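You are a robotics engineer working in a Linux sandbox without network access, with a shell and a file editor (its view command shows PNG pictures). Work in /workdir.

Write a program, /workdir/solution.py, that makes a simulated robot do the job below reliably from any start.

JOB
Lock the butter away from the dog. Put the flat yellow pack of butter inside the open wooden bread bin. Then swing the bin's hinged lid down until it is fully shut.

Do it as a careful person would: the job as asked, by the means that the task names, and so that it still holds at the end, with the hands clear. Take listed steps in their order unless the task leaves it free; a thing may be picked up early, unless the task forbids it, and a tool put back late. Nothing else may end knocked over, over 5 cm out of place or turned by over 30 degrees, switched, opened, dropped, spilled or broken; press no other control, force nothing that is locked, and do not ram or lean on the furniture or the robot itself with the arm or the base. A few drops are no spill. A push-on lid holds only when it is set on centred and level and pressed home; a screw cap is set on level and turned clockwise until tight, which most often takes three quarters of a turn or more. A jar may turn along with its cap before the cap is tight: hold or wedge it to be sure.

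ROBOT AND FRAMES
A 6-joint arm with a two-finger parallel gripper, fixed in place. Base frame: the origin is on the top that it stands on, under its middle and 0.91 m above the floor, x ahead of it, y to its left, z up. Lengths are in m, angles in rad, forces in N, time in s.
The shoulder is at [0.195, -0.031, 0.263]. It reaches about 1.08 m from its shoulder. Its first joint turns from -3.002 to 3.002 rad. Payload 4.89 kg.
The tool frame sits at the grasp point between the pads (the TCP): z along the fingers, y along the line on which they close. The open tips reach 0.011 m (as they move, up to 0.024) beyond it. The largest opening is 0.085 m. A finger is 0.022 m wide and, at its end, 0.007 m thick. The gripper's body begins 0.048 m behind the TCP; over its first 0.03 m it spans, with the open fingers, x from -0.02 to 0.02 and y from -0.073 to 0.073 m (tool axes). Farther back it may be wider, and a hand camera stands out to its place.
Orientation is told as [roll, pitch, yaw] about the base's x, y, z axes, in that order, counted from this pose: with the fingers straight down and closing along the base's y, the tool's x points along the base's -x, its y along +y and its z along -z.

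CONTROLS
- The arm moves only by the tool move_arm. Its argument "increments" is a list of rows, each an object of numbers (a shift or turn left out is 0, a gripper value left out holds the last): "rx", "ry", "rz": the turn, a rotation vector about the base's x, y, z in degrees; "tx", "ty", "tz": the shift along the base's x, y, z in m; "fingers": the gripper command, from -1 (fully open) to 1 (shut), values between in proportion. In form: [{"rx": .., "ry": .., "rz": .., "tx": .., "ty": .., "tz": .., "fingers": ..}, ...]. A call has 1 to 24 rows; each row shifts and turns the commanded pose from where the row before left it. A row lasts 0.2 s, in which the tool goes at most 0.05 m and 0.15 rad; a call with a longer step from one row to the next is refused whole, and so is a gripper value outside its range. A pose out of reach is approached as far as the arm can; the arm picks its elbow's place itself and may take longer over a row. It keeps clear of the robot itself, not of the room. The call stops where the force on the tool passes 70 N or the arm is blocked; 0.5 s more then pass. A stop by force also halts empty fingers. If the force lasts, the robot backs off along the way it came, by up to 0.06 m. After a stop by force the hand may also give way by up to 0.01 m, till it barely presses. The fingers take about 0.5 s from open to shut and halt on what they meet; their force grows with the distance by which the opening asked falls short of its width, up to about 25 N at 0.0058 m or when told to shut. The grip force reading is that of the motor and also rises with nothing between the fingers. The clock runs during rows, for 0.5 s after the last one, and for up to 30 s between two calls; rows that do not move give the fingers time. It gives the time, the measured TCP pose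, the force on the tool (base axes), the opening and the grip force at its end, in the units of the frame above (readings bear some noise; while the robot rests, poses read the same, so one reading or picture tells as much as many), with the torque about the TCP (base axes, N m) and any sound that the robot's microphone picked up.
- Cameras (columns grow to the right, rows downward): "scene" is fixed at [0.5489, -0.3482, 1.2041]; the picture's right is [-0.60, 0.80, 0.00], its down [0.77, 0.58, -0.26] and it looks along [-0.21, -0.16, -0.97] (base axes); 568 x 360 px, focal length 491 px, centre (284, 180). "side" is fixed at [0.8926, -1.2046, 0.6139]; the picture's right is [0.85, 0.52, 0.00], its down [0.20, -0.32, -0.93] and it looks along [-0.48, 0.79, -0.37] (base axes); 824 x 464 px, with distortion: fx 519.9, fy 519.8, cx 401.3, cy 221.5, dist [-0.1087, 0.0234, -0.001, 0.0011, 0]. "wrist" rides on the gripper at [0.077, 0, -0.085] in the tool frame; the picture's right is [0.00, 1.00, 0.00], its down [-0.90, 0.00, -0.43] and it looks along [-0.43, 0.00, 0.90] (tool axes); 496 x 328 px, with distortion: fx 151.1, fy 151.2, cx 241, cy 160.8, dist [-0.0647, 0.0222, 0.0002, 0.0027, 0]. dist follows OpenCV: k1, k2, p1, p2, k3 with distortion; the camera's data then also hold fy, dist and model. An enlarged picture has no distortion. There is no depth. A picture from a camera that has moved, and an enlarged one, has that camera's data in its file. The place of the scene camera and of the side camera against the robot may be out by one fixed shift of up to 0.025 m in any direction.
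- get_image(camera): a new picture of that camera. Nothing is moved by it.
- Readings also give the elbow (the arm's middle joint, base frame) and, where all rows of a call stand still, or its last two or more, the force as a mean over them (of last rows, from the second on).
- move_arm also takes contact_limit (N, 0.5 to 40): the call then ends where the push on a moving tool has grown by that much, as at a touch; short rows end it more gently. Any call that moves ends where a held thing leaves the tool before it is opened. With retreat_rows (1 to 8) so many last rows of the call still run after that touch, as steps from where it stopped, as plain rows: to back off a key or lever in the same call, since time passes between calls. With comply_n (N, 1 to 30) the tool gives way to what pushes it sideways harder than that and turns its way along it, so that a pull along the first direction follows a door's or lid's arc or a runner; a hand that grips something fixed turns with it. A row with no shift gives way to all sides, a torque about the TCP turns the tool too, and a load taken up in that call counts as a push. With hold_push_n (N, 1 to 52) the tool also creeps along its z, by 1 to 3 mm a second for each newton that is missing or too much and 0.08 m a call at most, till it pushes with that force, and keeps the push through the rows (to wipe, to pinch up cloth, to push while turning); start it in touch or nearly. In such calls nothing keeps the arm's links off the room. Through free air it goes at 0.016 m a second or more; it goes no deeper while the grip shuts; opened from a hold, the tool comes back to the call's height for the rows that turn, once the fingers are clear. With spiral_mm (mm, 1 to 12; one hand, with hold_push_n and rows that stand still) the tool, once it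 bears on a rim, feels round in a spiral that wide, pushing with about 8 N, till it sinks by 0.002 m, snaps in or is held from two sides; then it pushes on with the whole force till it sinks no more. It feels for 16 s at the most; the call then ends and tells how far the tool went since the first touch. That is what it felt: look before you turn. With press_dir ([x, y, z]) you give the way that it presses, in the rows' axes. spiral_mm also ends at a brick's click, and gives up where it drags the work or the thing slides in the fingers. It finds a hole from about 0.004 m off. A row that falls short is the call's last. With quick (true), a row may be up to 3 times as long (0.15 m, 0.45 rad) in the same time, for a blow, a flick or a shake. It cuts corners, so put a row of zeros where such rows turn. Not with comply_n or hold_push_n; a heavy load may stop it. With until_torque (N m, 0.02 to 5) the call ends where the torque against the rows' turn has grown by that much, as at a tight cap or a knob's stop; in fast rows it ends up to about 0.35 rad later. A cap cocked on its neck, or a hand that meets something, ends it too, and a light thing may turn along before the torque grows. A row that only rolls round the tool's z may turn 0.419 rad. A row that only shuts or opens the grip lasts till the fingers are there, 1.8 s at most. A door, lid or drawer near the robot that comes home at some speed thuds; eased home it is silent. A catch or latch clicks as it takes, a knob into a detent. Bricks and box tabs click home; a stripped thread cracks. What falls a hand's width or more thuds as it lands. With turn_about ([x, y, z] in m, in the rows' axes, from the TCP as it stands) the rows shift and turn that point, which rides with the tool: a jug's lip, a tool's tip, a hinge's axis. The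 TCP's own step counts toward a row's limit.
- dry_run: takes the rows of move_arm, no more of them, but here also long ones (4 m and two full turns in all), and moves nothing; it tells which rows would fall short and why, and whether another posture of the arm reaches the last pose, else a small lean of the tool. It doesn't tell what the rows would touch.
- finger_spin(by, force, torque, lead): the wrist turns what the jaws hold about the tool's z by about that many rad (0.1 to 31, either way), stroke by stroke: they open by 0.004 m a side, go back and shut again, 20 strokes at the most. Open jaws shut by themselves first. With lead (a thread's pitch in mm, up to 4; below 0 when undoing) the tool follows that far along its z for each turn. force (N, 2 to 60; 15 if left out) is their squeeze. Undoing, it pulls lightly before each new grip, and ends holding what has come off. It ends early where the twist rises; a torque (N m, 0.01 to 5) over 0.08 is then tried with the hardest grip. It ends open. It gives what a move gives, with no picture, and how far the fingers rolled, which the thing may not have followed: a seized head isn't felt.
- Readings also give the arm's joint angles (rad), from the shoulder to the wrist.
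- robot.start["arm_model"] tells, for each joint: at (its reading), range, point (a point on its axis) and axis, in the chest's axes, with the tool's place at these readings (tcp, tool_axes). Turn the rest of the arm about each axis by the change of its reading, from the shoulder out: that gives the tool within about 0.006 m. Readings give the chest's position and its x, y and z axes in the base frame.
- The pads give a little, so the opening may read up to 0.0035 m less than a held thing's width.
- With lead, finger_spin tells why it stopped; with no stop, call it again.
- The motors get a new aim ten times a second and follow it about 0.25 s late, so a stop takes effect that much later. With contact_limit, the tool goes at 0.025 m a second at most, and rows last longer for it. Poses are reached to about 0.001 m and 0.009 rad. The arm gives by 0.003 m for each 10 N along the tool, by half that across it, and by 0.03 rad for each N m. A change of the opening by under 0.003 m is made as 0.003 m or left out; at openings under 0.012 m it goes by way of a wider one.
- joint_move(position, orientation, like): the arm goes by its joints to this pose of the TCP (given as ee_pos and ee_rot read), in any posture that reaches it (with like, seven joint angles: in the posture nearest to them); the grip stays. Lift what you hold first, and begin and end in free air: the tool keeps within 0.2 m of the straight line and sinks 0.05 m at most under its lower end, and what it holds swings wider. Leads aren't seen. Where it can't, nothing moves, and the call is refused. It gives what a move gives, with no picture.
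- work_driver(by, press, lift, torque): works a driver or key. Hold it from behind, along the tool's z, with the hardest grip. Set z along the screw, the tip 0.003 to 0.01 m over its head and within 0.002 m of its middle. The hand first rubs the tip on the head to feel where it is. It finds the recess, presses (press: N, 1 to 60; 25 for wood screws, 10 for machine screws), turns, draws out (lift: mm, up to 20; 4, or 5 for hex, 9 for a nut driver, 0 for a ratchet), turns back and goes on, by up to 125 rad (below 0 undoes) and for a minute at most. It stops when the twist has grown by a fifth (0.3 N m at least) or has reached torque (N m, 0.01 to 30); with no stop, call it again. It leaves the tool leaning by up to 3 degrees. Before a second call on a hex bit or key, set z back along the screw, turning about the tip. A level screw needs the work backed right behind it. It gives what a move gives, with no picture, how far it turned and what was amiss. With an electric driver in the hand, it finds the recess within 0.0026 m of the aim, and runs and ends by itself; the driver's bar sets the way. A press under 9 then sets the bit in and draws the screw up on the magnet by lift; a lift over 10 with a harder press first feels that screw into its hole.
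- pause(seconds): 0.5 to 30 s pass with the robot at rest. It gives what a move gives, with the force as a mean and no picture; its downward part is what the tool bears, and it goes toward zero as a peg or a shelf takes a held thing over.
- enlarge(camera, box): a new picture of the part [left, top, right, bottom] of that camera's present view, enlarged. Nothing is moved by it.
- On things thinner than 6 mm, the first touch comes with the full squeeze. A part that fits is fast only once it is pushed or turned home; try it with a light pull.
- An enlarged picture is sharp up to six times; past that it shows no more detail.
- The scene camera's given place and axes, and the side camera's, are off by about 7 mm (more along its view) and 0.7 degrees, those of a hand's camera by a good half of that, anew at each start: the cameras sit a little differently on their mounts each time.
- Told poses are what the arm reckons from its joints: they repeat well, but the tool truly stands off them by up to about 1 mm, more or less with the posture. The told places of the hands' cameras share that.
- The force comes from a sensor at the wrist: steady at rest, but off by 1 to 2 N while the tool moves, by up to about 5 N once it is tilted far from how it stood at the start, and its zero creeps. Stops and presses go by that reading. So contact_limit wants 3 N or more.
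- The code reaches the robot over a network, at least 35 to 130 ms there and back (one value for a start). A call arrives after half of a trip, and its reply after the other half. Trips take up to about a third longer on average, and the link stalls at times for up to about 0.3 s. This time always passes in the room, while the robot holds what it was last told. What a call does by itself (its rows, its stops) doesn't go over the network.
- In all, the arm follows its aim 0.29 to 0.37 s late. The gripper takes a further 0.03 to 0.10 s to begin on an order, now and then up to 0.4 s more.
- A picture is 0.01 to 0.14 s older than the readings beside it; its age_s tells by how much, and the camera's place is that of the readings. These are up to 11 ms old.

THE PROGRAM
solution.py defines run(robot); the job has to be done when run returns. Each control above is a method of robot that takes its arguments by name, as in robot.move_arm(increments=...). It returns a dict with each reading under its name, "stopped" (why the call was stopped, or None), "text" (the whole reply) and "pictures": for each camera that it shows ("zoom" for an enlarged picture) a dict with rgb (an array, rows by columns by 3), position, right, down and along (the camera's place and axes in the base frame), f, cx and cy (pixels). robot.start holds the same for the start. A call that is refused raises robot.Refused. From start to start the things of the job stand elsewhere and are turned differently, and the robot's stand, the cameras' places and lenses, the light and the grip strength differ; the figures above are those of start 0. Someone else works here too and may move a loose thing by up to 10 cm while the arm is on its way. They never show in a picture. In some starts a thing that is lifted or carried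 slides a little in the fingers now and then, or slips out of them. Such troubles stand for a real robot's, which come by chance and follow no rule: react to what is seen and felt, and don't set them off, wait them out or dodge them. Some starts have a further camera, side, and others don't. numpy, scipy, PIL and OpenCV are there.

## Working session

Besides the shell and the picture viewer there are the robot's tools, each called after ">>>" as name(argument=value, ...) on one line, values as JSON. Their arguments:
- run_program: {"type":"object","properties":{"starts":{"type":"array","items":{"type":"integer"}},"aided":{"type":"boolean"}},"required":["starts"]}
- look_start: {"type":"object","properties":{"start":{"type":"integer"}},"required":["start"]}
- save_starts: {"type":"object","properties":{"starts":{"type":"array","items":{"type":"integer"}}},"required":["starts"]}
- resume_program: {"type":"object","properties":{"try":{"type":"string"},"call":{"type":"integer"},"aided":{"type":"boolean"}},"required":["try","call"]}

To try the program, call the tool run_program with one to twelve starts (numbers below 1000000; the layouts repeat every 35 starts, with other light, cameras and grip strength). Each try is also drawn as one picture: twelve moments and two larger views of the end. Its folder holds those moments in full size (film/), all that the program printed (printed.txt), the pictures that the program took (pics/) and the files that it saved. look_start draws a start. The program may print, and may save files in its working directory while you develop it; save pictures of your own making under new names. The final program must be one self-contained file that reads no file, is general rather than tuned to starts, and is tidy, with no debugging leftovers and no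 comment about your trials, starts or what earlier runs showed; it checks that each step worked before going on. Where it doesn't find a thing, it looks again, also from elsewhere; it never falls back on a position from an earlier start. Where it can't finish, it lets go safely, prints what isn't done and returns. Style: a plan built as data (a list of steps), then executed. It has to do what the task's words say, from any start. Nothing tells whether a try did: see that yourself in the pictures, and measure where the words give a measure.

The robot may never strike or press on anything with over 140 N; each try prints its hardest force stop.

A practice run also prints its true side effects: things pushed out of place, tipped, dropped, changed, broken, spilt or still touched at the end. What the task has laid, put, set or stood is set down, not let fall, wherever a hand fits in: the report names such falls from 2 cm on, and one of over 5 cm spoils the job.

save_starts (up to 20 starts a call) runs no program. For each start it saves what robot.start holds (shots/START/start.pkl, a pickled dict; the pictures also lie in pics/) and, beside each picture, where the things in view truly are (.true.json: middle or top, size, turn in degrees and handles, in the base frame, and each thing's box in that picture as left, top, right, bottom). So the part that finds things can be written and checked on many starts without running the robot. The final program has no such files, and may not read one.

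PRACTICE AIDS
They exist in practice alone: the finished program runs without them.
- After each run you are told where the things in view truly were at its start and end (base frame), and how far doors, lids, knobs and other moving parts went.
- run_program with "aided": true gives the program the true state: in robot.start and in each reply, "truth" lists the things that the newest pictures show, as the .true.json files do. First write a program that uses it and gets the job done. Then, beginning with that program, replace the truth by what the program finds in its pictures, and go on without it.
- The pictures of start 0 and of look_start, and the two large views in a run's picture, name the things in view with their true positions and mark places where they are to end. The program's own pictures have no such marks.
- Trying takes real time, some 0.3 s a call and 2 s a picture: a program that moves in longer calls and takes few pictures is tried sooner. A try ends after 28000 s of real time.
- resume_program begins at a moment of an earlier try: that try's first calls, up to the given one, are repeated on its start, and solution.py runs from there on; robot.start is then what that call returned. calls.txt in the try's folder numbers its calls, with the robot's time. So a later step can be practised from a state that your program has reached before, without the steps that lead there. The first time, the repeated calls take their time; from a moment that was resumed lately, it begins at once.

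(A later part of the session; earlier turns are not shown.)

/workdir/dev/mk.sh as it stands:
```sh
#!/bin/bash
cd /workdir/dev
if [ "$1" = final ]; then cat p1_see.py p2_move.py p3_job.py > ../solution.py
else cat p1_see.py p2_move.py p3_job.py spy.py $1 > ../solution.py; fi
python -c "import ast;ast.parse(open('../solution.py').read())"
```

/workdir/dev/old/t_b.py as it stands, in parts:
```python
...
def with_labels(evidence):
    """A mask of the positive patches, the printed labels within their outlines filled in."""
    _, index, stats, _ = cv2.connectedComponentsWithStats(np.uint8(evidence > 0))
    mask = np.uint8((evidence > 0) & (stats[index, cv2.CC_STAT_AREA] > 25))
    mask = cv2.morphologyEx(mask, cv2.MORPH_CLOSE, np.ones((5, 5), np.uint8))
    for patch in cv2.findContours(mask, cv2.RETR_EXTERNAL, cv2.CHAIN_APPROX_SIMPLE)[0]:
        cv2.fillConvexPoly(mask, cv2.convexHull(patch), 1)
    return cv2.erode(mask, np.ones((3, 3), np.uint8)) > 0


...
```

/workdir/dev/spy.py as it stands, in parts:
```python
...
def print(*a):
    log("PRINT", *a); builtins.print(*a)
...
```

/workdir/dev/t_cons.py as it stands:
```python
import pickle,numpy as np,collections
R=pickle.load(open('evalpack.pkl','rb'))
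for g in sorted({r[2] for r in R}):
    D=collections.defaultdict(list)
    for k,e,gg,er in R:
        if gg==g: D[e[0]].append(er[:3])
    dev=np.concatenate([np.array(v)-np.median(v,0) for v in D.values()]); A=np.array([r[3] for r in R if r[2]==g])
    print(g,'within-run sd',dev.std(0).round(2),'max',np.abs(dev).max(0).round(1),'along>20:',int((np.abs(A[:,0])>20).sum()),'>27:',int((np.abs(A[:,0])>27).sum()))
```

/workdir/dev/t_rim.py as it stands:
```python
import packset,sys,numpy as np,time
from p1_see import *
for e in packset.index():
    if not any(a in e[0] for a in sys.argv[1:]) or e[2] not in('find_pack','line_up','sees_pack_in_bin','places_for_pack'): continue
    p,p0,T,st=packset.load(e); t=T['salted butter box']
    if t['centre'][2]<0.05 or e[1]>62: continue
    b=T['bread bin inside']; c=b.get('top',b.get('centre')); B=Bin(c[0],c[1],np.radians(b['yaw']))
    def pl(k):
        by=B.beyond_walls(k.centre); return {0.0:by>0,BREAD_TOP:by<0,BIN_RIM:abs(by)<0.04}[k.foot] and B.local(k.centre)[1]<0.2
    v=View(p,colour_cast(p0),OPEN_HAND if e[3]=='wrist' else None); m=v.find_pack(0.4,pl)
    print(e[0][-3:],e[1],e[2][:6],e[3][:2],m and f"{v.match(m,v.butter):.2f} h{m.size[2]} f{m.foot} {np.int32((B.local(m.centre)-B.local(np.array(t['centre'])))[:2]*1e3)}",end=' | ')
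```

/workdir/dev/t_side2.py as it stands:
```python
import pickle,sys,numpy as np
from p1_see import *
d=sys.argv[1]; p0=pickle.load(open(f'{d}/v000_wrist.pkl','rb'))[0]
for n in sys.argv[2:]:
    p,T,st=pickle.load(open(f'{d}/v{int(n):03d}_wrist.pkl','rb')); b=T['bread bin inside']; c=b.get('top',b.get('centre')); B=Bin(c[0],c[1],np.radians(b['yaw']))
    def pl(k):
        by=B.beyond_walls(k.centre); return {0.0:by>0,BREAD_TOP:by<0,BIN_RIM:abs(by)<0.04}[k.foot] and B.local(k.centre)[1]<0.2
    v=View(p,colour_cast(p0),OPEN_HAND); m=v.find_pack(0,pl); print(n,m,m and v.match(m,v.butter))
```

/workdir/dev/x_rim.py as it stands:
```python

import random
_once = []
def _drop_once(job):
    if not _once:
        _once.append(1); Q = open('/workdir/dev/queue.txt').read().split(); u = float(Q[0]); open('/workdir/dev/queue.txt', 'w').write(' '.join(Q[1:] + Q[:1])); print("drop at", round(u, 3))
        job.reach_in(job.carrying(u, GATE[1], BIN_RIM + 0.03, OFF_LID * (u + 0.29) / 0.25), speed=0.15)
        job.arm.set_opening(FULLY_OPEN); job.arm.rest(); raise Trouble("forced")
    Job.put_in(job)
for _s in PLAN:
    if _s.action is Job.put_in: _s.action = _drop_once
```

```bash
cd /workdir/dev; sed -i 's/ or e\[1\]>62//' t_rim.py; python3 t_rim.py 034_ 035_ 036_ 037_ 039_ | tr '|' '\n' > /tmp/a.txt; cp old/t_b.py p1_see.py; python3 t_rim.py 034_ 035_ 036_ 037_ 039_ | tr '|' '\n' > /tmp/b.txt; wc -l /tmp/a.txt; python3 - <<'E'
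a=open('/tmp/a.txt').read().split('\n'); b=open('/tmp/b.txt').read().split('\n')
for x,y in zip(a,b):
    X,Y=x.split(),y.split()
    if len(X)<5: continue
    if (X[4]=='None')!=(Y[4]=='None') or (X[4]!='None' and (abs(float(X[4])-float(Y[4]))>0.05 or X[5:7]!=Y[5:7])): print(x,'=>',*Y[4:])
E
python3 evalpack.py p1_see.py 15 1 1.5; python3 evalbin.py 22 0 | head -3; python3 evalbin.py scene; python3 t_side2.py ../runs/037_start90 72 74 76 | cut -d')' -f5-; python3 evalempty.py 15 1 | head -6
```

```text
211 /tmp/a.txt
 t40 34 places si 0.90 h0.11 f0.025 [-4  0]  => 0.82 h0.045 f0.0 [-96 -14]
 t40 57 places si 0.92 h0.11 f0.025 [-5  1]  => 0.82 h0.045 f0.0 [-96 -14]
 t40 80 places si 0.90 h0.11 f0.025 [-4  1]  => 0.82 h0.045 f0.0 [-96 -14]
 t52 46 sees_p wr 0.78 h0.065 f0.025 [12  6]  => 0.76 h0.11 f0.025 [ 0 -1]
 t52 57 find_p wr 0.48 h0.045 f0.025 [57 32]  => 0.40 h0.045 f0.025 [57 33]
 t55 36 find_p wr 0.93 h0.045 f0.13 [9 0]  => 0.82 h0.045 f0.13 [10 0]
 t55 42 find_p wr 0.95 h0.045 f0.13 [11  1]  => 0.80 h0.045 f0.025 [69 4]
 t90 38 find_p wr 0.92 h0.11 f0.0 [4 0]  => 0.75 h0.11 f0.0 [4 0]
 113 57 line_u wr 0.82 h0.045 f0.0 [9 8]  => 0.87 h0.11 f0.0 [0 1]
 t93 35 line_u wr 0.87 h0.11 f0.0 [-2  5]  => 0.93 h0.11 f0.0 [-2 5]
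find_pack 1.0 156 ok 147 wrong 8 not flat 4 sd [3.4 3.9 0.8] p95 [6.2 6.6 1.4] match [0.83, 0.86, 0.94]
find_pack 1.5 156 ok 144 wrong 9 not flat 4 sd [ 3.5  4.2 10.3] p95 [6.5 6.8 1.7] match [0.67, 0.85, 0.93]
line_up 1.0 217 ok 214 wrong 3 not flat 0 sd [3.9 2.7 0.8] p95 [7.  5.2 1.8] match [0.84, 0.88, 0.95]
line_up 1.5 217 ok 210 wrong 3 not flat 0 sd [4.  2.5 0.8] p95 [7.4 4.8 1.5] match [0.84, 0.87, 0.95]
scene 1.0 90 ok 90 wrong 0 not flat 2 sd [15.  10.2  9.7] p95 [26.9 22.8  2.9] match [0.71, 0.84, 0.92]
scene 1.5 90 ok 83 wrong 3 not flat 2 sd [15.4 10.4  3.8] p95 [26.8 23.3  1.9] match [0.68, 0.83, 0.91]
stowed 1.0 58 ok 57 wrong 1 not flat 0 sd [11.7  2.9  2. ] p95 [16.9  5.6  3.4] match [0.8, 0.81, 0.83]
stowed 1.5 58 ok 57 wrong 1 not flat 0 sd [10.4  3.1  2.4] p95 [15.6  5.6  4.5] match [0.78, 0.81, 0.83]
openB 177 mean [ 3.8  2.4  0.4 -0.9] sd [3.4 2.8 0.4 0.6] max [11.   7.2  1.6  3. ] match [0.79, 0.89, 0.95]
shutA 4 mean [-0.3 -2.7  0.3  0. ] sd [0.4 0.3 0.1 0. ] max [0.8 3.2 0.4 0. ] match [0.96, 0.96, 0.96]
shutB 56 mean [ 3.9 -1.8  0.1 -0.2] sd [3.3 3.  0.3 1. ] max [10.5  7.8  0.7  5.7] match [0.93, 0.93, 0.97]
scene 120 mean [ 1.   0.6 -0.2  0.1] sd [11.8 13.5  0.6  0.7] max [31.3 33.3  3.4  1.9] match [0.71, 0.87, 0.97]
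, foot=0.025) 0.4737609329446064
, foot=0.025) 0.45510204081632655
, foot=0.025) 0.4921875
1.0 165
   s/038_start104 151 0.72 0.00 0.153
   ns/036_start55 32 0.72 0.00 0.153
   ns/037_start40 32 0.71 0.00 0.153
   ns/039_start43 79 0.70 0.00 0.153
   ns/036_start55 48 0.69 0.00 0.153
```

```bash
cd /workdir/dev; sed -i 's/cv2.CC_STAT_AREA\] > 25))/cv2.CC_STAT_AREA] > 8))/' p1_see.py;  python3 t_rim.py 034_ 035_ 036_ 037_ 039_ | tr '|' '\n' > /tmp/b.txt; python3 - <<'E'
a=open('/tmp/a.txt').read().split('\n'); b=open('/tmp/b.txt').read().split('\n')
for x,y in zip(a,b):
    X,Y=x.split(),y.split()
    if len(X)<5: continue
    if (X[4]=='None')!=(Y[4]=='None') or (X[4]!='None' and (abs(float(X[4])-float(Y[4]))>0.05 or X[5:7]!=Y[5:7])): print(x,'=>',*Y[4:])
E
python3 evalheld.py p1_see.py 15 0.7 1 1.3 1.7; python3 t_cons.py
```

```text
 t40 34 places si 0.90 h0.11 f0.025 [-4  0]  => 0.82 h0.045 f0.0 [-96 -14]
 t40 57 places si 0.92 h0.11 f0.025 [-5  1]  => 0.82 h0.045 f0.0 [-96 -14]
 t40 80 places si 0.90 h0.11 f0.025 [-4  1]  => 0.82 h0.045 f0.0 [-96 -14]
 t52 46 sees_p wr 0.78 h0.065 f0.025 [12  6]  => 0.76 h0.11 f0.025 [ 0 -1]
 t55 42 find_p wr 0.95 h0.045 f0.13 [11  1]  => 0.85 h0.045 f0.025 [61 3]
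 t90 38 find_p wr 0.92 h0.11 f0.0 [4 0]  => 0.75 h0.11 f0.0 [3 0]
0.7 402 found 402 mean [-0.9 -0.7 -0.1] sd [2.7 2.2 3.8] max [12.7  6.4 11.2]
1.0 402 found 402 mean [-0.8 -0.7 -0.4] sd [2.7 2.2 3.8] max [12.7  6.5 11.1]
1.3 402 found 402 mean [-0.5 -0.8 -0.7] sd [2.8 2.3 3.9] max [12.6  6.5 11. ]
1.7 402 found 402 mean [-0.  -0.8 -0.9] sd [4.7 2.3 3.9] max [31.3  6.7 11. ]
0.7 within-run sd [0.7  0.46 0.82] max [3.6 1.9 6.5] along>20: 0 >27: 0
1.0 within-run sd [0.71 0.49 0.89] max [3.5 2.  6.2] along>20: 0 >27: 0
1.3 within-run sd [1.13 0.51 0.99] max [12.5  2.   6.2] along>20: 0 >27: 0
1.7 within-run sd [3.82 0.55 1.15] max [31.8  2.   7.8] along>20: 5 >27: 3
```

```bash
cd /workdir/dev; cp old/t_a.py p1_see.py; sed -n '/def find_held/,$p' p1_see.py; echo "-0.2 -0.2 -0.2 -0.2" > queue.txt; ./mk.sh x_rim.py; echo ok
```

```text
    def find_held(self, guess):
        """The pack between the fingers, its printed labels filled in; None if nothing fits."""
        expected = self.outline(guess.boxes())
        patches = cv2.findContours(solid(self.butter), cv2.RETR_EXTERNAL, cv2.CHAIN_APPROX_NONE)[0]
        patches = [patch[:, 0] for patch in patches if cv2.contourArea(patch) > 100
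                   and expected[patch[:, 0, 1], patch[:, 0, 0]].any()]
        if not patches:
            return None
        border = np.vstack(patches)
        if guess.size == PACK_ON_SIDE:      # one half is a white label: mirror the other
            twice_middle = border[:, 0].min() + border[:, 0].max()
            border = np.int32([*border, *(border * [-1, 1] + [twice_middle, 0])])
        hull = cv2.convexHull(border)
        evidence = cv2.fillConvexPoly(-np.ones_like(self.butter), hull, 1) * self.seen
        model = self.fit(self.fit(guess, evidence)[1], evidence)[1]
        return model if self.match(model, evidence) > 0.75 else None
ok
```

>>> run_program(starts=[90,55,20,125], aided=true)

```text
start 90: the program ran to its end; ended at 141 s after 97 calls; force stops 0; side effects: none; picture: runs/040_start90/film.png
truly, at the start (base frame, m): salted butter box middle [0.388, -0.028, 0.023], turned -173.0 degrees; bread bin inside top [0.95, 0.04, 0.012], turned 0.0 degrees; bread bin lid middle [0.95, 0.125, 0.253], turned to 80.0 degrees (shut 0.0, open 88.0)
truly, at the end (base frame, m): salted butter box middle [0.939, 0.039, 0.047], turned 0.0 degrees; bread bin inside top [0.95, 0.04, 0.012], turned 0.0 degrees; bread bin lid middle [0.95, 0.038, 0.138], turned to -0.0 degrees (shut 0.0, open 88.0); spray trigger middle [0.73, 0.29, 0.213], turned to -0.0 degrees (shut 0.0, open 22.0); lavender stalk middle [0.732, 0.403, 0.314], turned -1.0 degrees; succulent tray middle [0.843, 0.385, 0.239], turned 0.0 degrees; red ribbon bow middle [0.685, 0.374, 0.235], turned 0.0 degrees; kitchen spray bottle middle [0.763, 0.29, 0.134], turned 0.0 degrees; bread bin middle [0.95, 0.04, 0.065], turned 0.0 degrees; slice of bread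 middle [0.875, 0.039, 0.019]; white brush pot middle [0.73, 0.43, 0.263], turned 0.0 degrees; plant food dropper bottle middle [0.92, 0.42, 0.265], turned 0.0 degrees; short lavender stalk middle [0.72, 0.445, 0.297], turned 0.0 degrees; black paint brush middle [0.734, 0.449, 0.301], turned -3.0 degrees; white ginger jar middle [0.812, 0.478, 0.293], turned 0.0 degrees
truly, parts that move: bread bin lid turns from 0 (shut) to 88 (open) degrees: 80 at the start, -0 to 80 on the way, -0 at the end; spray trigger turns from 0 (shut) to 22 (open) degrees: -0 at the start, -0 to -0 on the way, -0 at the end; extractor wall switch turns from -9 (shut) to 9 (open) degrees: -9 at the start, -9 to -9 on the way, -9 at the end; soap plunger slides from 0 (shut) to 14 (open) mm: -0 at the start, -0 to -0 on the way, -0 at the end
drop at -0.2
Could not lay the pack into the bin: forced.
Could not make room to grip the pack: the arm fell short of its goal.
Done: the butter is in the bread bin and the lid is shut.

start 55: the program ran to its end; ended at 140 s after 89 calls; force stops 0; side effects: none; picture: runs/040_start55/film.png
truly, at the start (base frame, m): salted butter box middle [0.388, -0.028, 0.023], turned -173.0 degrees; bread bin inside top [0.95, 0.04, 0.012], turned 0.0 degrees; bread bin lid middle [0.95, 0.125, 0.253], turned to 80.0 degrees (shut 0.0, open 88.0)
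truly, at the end (base frame, m): salted butter box middle [0.939, 0.042, 0.057], turned -180.0 degrees; bread bin inside top [0.95, 0.04, 0.012], turned 0.0 degrees; bread bin lid middle [0.95, 0.038, 0.138], turned to -0.0 degrees (shut 0.0, open 88.0); spray trigger middle [0.73, 0.29, 0.213], turned to -0.0 degrees (shut 0.0, open 22.0); lavender stalk middle [0.732, 0.403, 0.314], turned -1.0 degrees; succulent tray middle [0.843, 0.385, 0.239], turned 0.0 degrees; red ribbon bow middle [0.685, 0.374, 0.235], turned 0.0 degrees; kitchen spray bottle middle [0.763, 0.29, 0.134], turned 0.0 degrees; bread bin middle [0.95, 0.04, 0.065], turned 0.0 degrees; slice of bread middle [0.875, 0.039, 0.019]; white brush pot middle [0.73, 0.43, 0.263], turned 0.0 degrees; plant food dropper bottle middle [0.92, 0.42, 0.265], turned 0.0 degrees; short lavender stalk middle [0.72, 0.445, 0.297], turned 0.0 degrees; black paint brush middle [0.734, 0.449, 0.301], turned -3.0 degrees; white ginger jar middle [0.812, 0.478, 0.293], turned 0.0 degrees
truly, parts that move: bread bin lid turns from 0 (shut) to 88 (open) degrees: 80 at the start, -0 to 80 on the way, -0 at the end; spray trigger turns from 0 (shut) to 22 (open) degrees: -0 at the start, -0 to -0 on the way, -0 at the end; soap plunger slides from 0 (shut) to 14 (open) mm: -0 at the start, -0 to -0 on the way, -0 at the end; extractor wall switch turns from -9 (shut) to 9 (open) degrees: -9 at the start, -9 to -9 on the way, -9 at the end; window second drawer slides from 0 (shut) to 420 (open) mm: 0 at the start, 0 to 0 on the way, 0 at the end
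drop at -0.2
Could not lay the pack into the bin: forced.
Done: the butter is in the bread bin and the lid is shut.

start 20: the program ran to its end; ended at 164 s after 108 calls; force stops 0; side effects: none; picture: runs/040_start20/film.png
truly, at the start (base frame, m): salted butter box middle [0.388, -0.028, 0.023], turned -173.0 degrees; bread bin inside top [0.95, 0.04, 0.012], turned 0.0 degrees; bread bin lid middle [0.95, 0.125, 0.253], turned to 80.0 degrees (shut 0.0, open 88.0)
truly, at the end (base frame, m): salted butter box middle [0.936, 0.038, 0.047], turned 0.0 degrees; bread bin lid middle [0.95, 0.038, 0.138], turned to -0.0 degrees (shut 0.0, open 88.0); spray trigger middle [0.73, 0.29, 0.213], turned to -0.0 degrees (shut 0.0, open 22.0); lavender stalk middle [0.732, 0.403, 0.314], turned -1.0 degrees; succulent tray middle [0.843, 0.385, 0.239], turned 0.0 degrees; red ribbon bow middle [0.685, 0.374, 0.235], turned 0.0 degrees; kitchen spray bottle middle [0.763, 0.29, 0.134], turned 0.0 degrees; bread bin middle [0.95, 0.04, 0.065], turned 0.0 degrees; slice of bread middle [0.875, 0.039, 0.019]; white brush pot middle [0.73, 0.43, 0.263], turned 0.0 degrees; plant food dropper bottle middle [0.92, 0.42, 0.265], turned 0.0 degrees; short lavender stalk middle [0.72, 0.445, 0.297], turned 0.0 degrees; black paint brush middle [0.734, 0.449, 0.301], turned -3.0 degrees; white ginger jar middle [0.812, 0.478, 0.293], turned 0.0 degrees
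truly, parts that move: bread bin lid turns from 0 (shut) to 88 (open) degrees: 80 at the start, -0 to 80 on the way, -0 at the end; spray trigger turns from 0 (shut) to 22 (open) degrees: -0 at the start, -0 to -0 on the way, -0 at the end; soap plunger slides from 0 (shut) to 14 (open) mm: -0 at the start, -0 to -0 on the way, -0 at the end; extractor wall switch turns from -9 (shut) to 9 (open) degrees: -9 at the start, -9 to -9 on the way, -9 at the end; window top drawer slides from 0 (shut) to 420 (open) mm: 0 at the start, 0 to 0 on the way, 0 at the end; window second drawer slides from 0 (shut) to 420 (open) mm: 0 at the start, 0 to 0 on the way, 0 at the end
drop at -0.2
Could not lay the pack into the bin: forced.
Could not lay the pack into the bin: stopped in row 5: the held thing left the tool.
Done: the butter is in the bread bin and the lid is shut.

start 125: the program ran to its end; ended at 257 s after 187 calls; force stops 0; side effects: none; picture: runs/040_start125/film.png
truly, at the start (base frame, m): salted butter box middle [0.388, -0.028, 0.023], turned -173.0 degrees; bread bin inside top [0.95, 0.04, 0.012], turned 0.0 degrees; bread bin lid middle [0.95, 0.125, 0.253], turned to 80.0 degrees (shut 0.0, open 88.0)
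truly, at the end (base frame, m): salted butter box middle [0.937, 0.042, 0.057], turned -180.0 degrees; bread bin inside top [0.95, 0.04, 0.012], turned 0.0 degrees; bread bin lid middle [0.95, 0.038, 0.138], turned to -0.0 degrees (shut 0.0, open 88.0); spray trigger middle [0.73, 0.29, 0.213], turned to -0.0 degrees (shut 0.0, open 22.0); lavender stalk middle [0.732, 0.403, 0.314], turned -1.0 degrees; succulent tray middle [0.843, 0.385, 0.239], turned 0.0 degrees; red ribbon bow middle [0.685, 0.374, 0.235], turned 0.0 degrees; kitchen spray bottle middle [0.763, 0.29, 0.134], turned 0.0 degrees; bread bin middle [0.95, 0.04, 0.065], turned 0.0 degrees; slice of bread middle [0.875, 0.039, 0.019]; white brush pot middle [0.73, 0.43, 0.263], turned 0.0 degrees; plant food dropper bottle middle [0.92, 0.42, 0.265], turned 0.0 degrees; short lavender stalk middle [0.72, 0.445, 0.297], turned 0.0 degrees; black paint brush middle [0.734, 0.449, 0.301], turned -3.0 degrees; white ginger jar middle [0.812, 0.478, 0.293], turned 0.0 degrees
truly, parts that move: bread bin lid turns from 0 (shut) to 88 (open) degrees: 80 at the start, -0 to 80 on the way, -0 at the end; spray trigger turns from 0 (shut) to 22 (open) degrees: -0 at the start, -0 to -0 on the way, -0 at the end; extractor wall switch turns from -9 (shut) to 9 (open) degrees: -9 at the start, -9 to -9 on the way, -9 at the end; soap plunger slides from 0 (shut) to 14 (open) mm: -0 at the start, -0 to -0 on the way, -0 at the end
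Could not carry the pack to the bin: stopped in row 5: the held thing left the tool.
Could not carry the pack to the bin: stopped in row 6: the held thing left the tool.
drop at -0.2
Could not lay the pack into the bin: forced.
Could not carry the pack to the bin: stopped in row 8: the held thing left the tool.
Done: the butter is in the bread bin and the lid is shut.
```

```bash
cd /workdir; grep -B4 -A22 "PRINT Could not lay the pack into the bin: stopped" runs/040_start20/log.txt | cut -c1-210; python3 dev/summ.py 040
```

```text
47 carry move_ 6 t 51.7 [0.6596, 0.0024, 0.1852] [-0.0, 0.01, 0.0] F [0.2, 0.3, -2.8] w 0.0648 B [0.658, 0.003, 0.182] 0.0 tilt 179 rel [2 1 3] lid 80.0
48 see_held picture wrist
  SEE held along 2.2 aside -3.6 below -0.7
49 put_in move_ 9 t 53.3 [0.7899, 0.0042, 0.1846] [0.03, 0.0, 0.0] F [-0.3, 0.3, 0.2] w 0.0 B [0.724, 0.003, 0.023] 0.0 tilt 180 lid 80.0 heard: thud stopped in row 5: the held thing left the tool
PRINT Could not lay the pack into the bin: stopped in row 5: the held thing left the tool.
50 back_out move_ 7 t 55.4 [0.6599, 0.0015, 0.1856] [0.0, 0.0, 0.0] F [0.3, 0.3, -0.4] w 0.0 B [0.724, 0.003, 0.023] 0.0 tilt 180 lid 80.0
51 free_hand pause 0 t 56.5 [0.66, 0.0017, 0.1854] [0.0, 0.0, 0.0] F [0.3, 0.2, -0.4] w 0.0 B [0.724, 0.003, 0.023] 0.0 tilt 180 lid 80.0
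52 free_hand move_ 2 t 57.5 [0.6596, 0.0019, 0.2553] [0.0, 0.0, 0.0] F [0.3, 0.3, -0.6] w 0.0 B [0.724, 0.003, 0.023] 0.0 tilt 180 lid 80.0
53 free_hand move_ 3 t 59.4 [0.6597, 0.0019, 0.255] [0.0, 0.0, 0.0] F [0.4, 0.3, -0.5] w 0.0852 B [0.724, 0.003, 0.023] 0.0 tilt 180 lid 80.0
54 measure_bin move_ 8 t 61.7 [0.7995, 0.0486, 0.4205] [0.0, -0.3, 0.0] F [-1.0, -0.1, -0.1] w 0.0852 B [0.724, 0.003, 0.023] 0.0 tilt 180 lid 80.0
55 measure_bin picture wrist
  SEE bin 0.9494 0.0395 yaw 0.3 match 0.90 lid 79.3 ERR -0.6 -0.5 0.3
56 places_for_pack picture scene
  SEE pack 0.7432 0.0135 yaw -0.1 match 0.94 h 0.045 foot 0.0 ERR 19.1 10.6 -0.1
57 find_pack move_ 5 t 63.8 [0.7423, 0.013, 0.4199] [-0.0, -0.0, 0.0] F [0.3, 0.2, -0.1] w 0.0852 B [0.724, 0.003, 0.023] 0.0 tilt 180 lid 80.0
58 find_pack picture wrist
  SEE pack 0.7222 -0.0001 yaw 0.1 match 0.97 h 0.045 foot 0.0 ERR -1.8 -3.1 0.1
60 line_up move_ 10 t 66.8 [0.7153, 0.0003, 0.1415] [0.0, -0.5, 0.0] F [-0.9, -0.2, 0.1] w 0.0852 B [0.724, 0.003, 0.023] 0.0 tilt 180 lid 80.0
61 line_up picture wrist
  SEE pack 0.7207 -0.0006 yaw 0.1 match 0.96 h 0.045 foot 0.0 ERR -3.3 -3.6 0.1
63 make_room move_ 3 t 68.3 [0.7141, -0.0006, 0.1407] [0.0, -0.5, 0.0] F [-0.9, -0.3, 0.1] w 0.0852 B [0.724, 0.003, 0.023] 0.0 tilt 180 lid 80.0
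64 make_room move_ 3 t 70.2 [0.7141, -0.0006, 0.1406] [0.0, -0.5, 0.0] F [-1.0, -0.1, 0.0] w 0.0 B [0.724, 0.003, 0.023] 0.0 tilt 180 lid 80.0
65 make_room move_ 24 t 75.9 [0.7141, -0.0004, 0.0712] [0.0, -0.49, 0.0] F [-1.1, -0.3, 0.6] w 0.0 B [0.724, 0.003, 0.022] 0.0 tilt 180 rel [15  3 48] lid 80.0 stopped in row 24: the force on the tool changed b
66 make_room move_ 1 t 76.7 [0.7141, -0.0005, 0.0711] [-0.0, -0.5, 0.01] F [-2.2, 0.2, 6.9] w 0.0 B [0.724, 0.003, 0.022] 0.0 tilt 180 rel [15  4 48] lid 80.0
67 make_room move_ 24 t 82.2 [0.574, -0.0006, 0.0712] [-0.0, -0.5, 0.01] F [3.8, 0.1, 9.4] w 0.0 B [0.584, 0.003, 0.022] 0.0 tilt 180 rel [15  4 48] lid 80.0
68 make_room move_ 12 t 85.3 [0.503, -0.0002, 0.0713] [-0.0, -0.51, 0.01] F [2.5, 0.5, 8.5] w 0.0 B [0.513, 0.003, 0.022] 0.0 tilt 180 rel [15  3 48] lid 80.0
69 make_room move_ 2 t 86.4 [0.5013, -0.0003, 0.1381] [-0.0, -0.5, 0.01] F [-0.9, 0.0, -0.3] w 0.0 B [0.513, 0.003, 0.023] 0.0 tilt 180 lid 80.0
20 t 164 elbow 0.08 end (-0.014,-0.002,0.047) tilt 180 lid -0.0 touch [0.1699] | 49:put_in SLIP hand (-0.160,-0.036,0.185) pack (-0.226,-0.037,0.023) tilt 180; 65 drag-touch [0.0, -0.5, 0.0]; 67:make_room moved (-0.226,-0.037,0.022)->(-0.366,-0.037,0.022); 68:make_room moved (-0.366,-0.037,0.022)->(-0.437,-0.037,0.022) | drop at -0.2 / lay the pack into the bin: forced. / lay the pack into the bin: stopped in row 5: the held thing left the t / Done
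55 t 140 elbow 0.08 end (-0.011,0.002,0.057) tilt 91 lid -0.0 touch [0.1702] | 45 drag-touch [0.0, -0.5, 0.0]; 47:make_room moved (-0.194,-0.118,0.032)->(-0.334,-0.118,0.032); 48:make_room moved (-0.334,-0.118,0.032)->(-0.441,-0.118,0.032) | drop at -0.2 / lay the pack into the bin: forced. / Done
90 t 140 elbow 0.14 end (-0.011,-0.001,0.047) tilt 180 lid -0.0 touch [0.1699] | 43 drag-touch [0.0, -0.5, 0.0]; 45:make_room moved (-0.228,-0.036,0.055)->(-0.306,-0.038,0.023); 57:line_up moved (-0.306,-0.038,0.023)->(-0.358,-0.066,0.023); 60:line_up moved (-0.358,-0.066,0.023)->(-0.369,-0.072,0.023) | drop at -0.2 / lay the pack into the bin: forced. / make room to grip the pack: the arm fell short of its goal. / Done
125 t 256 elbow 0.13 end (-0.013,0.002,0.057) tilt 91 lid -0.0 touch [0.1694] | 8:line_up moved (-0.562,-0.068,0.023)->(-0.616,-0.033,0.023); 14:line_up moved (-0.616,-0.033,0.023)->(-0.634,-0.022,0.023); 29 drag-touch [0.0, -0.5, 1.6]; 31:make_room moved (-0.634,-0.022,0.022)->(-0.512,-0.019,0.022); 32:make_room moved (-0.512,-0.019,0.022)->(-0.380,-0.019,0.022); 48:carry SLIP hand (-0.316,-0.030,0.158) pack (-0.359,-0.026,0.023) tilt 0; 68:carry SLIP hand (-0.288,-0.034,0.185) pack (-0.293,-0.035,0.023) tilt 0; 118 drag-touch [0.0, -0.5, 0.0]; 120:make_room moved (-0.196,-0.117,0.032)->(-0.337,-0.117,0.032); 121:make_room moved (-0.337,-0.117,0.032)->(-0.446,-0.117,0.032); 140:carry SLIP hand (-0.307,-0.044,0.196) pack (-0.360,-0.071,0.033) tilt 90 | carry the pack to the bin: stopped in row 5: the held thing left the t / carry the pack to the bin: stopped in row 6: the held thing left the t / drop at -0.2 / lay the pack into the bin: forced. / carry the pack to the bin: stopped in row 8: the held thing left the t / Done
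```

```bash
cd /workdir/dev; ./mk.sh final; cd ..; wc -l solution.py; awk 'length>100' solution.py; python3 -m pyflakes solution.py 2>&1 | head; grep -n "open(\|pickle\|truth\|/workdir" solution.py; python3 - <<'E'
import ast,re
s=open('/workdir/solution.py').read(); t=ast.parse(s)
names=set()
for n in ast.walk(t):
    if isinstance(n,(ast.FunctionDef,ast.ClassDef)): names.add(n.name)
for n in t.body:
    if isinstance(n,ast.Assign):
        for x in ast.walk(n.targets[0]):
            if isinstance(x,ast.Name): names.add(x.id)
print([n for n in names if len(re.findall(r'\b'+n+r'\b',s))<2])
E
cp solution.py dev/old/final_v4.py; md5sum solution.py
```

```text
849 solution.py
python3.13: No module named pyflakes
['run', '__post_init__']
19e1027952544ffad4e17d4b10854edd  solution.py
```

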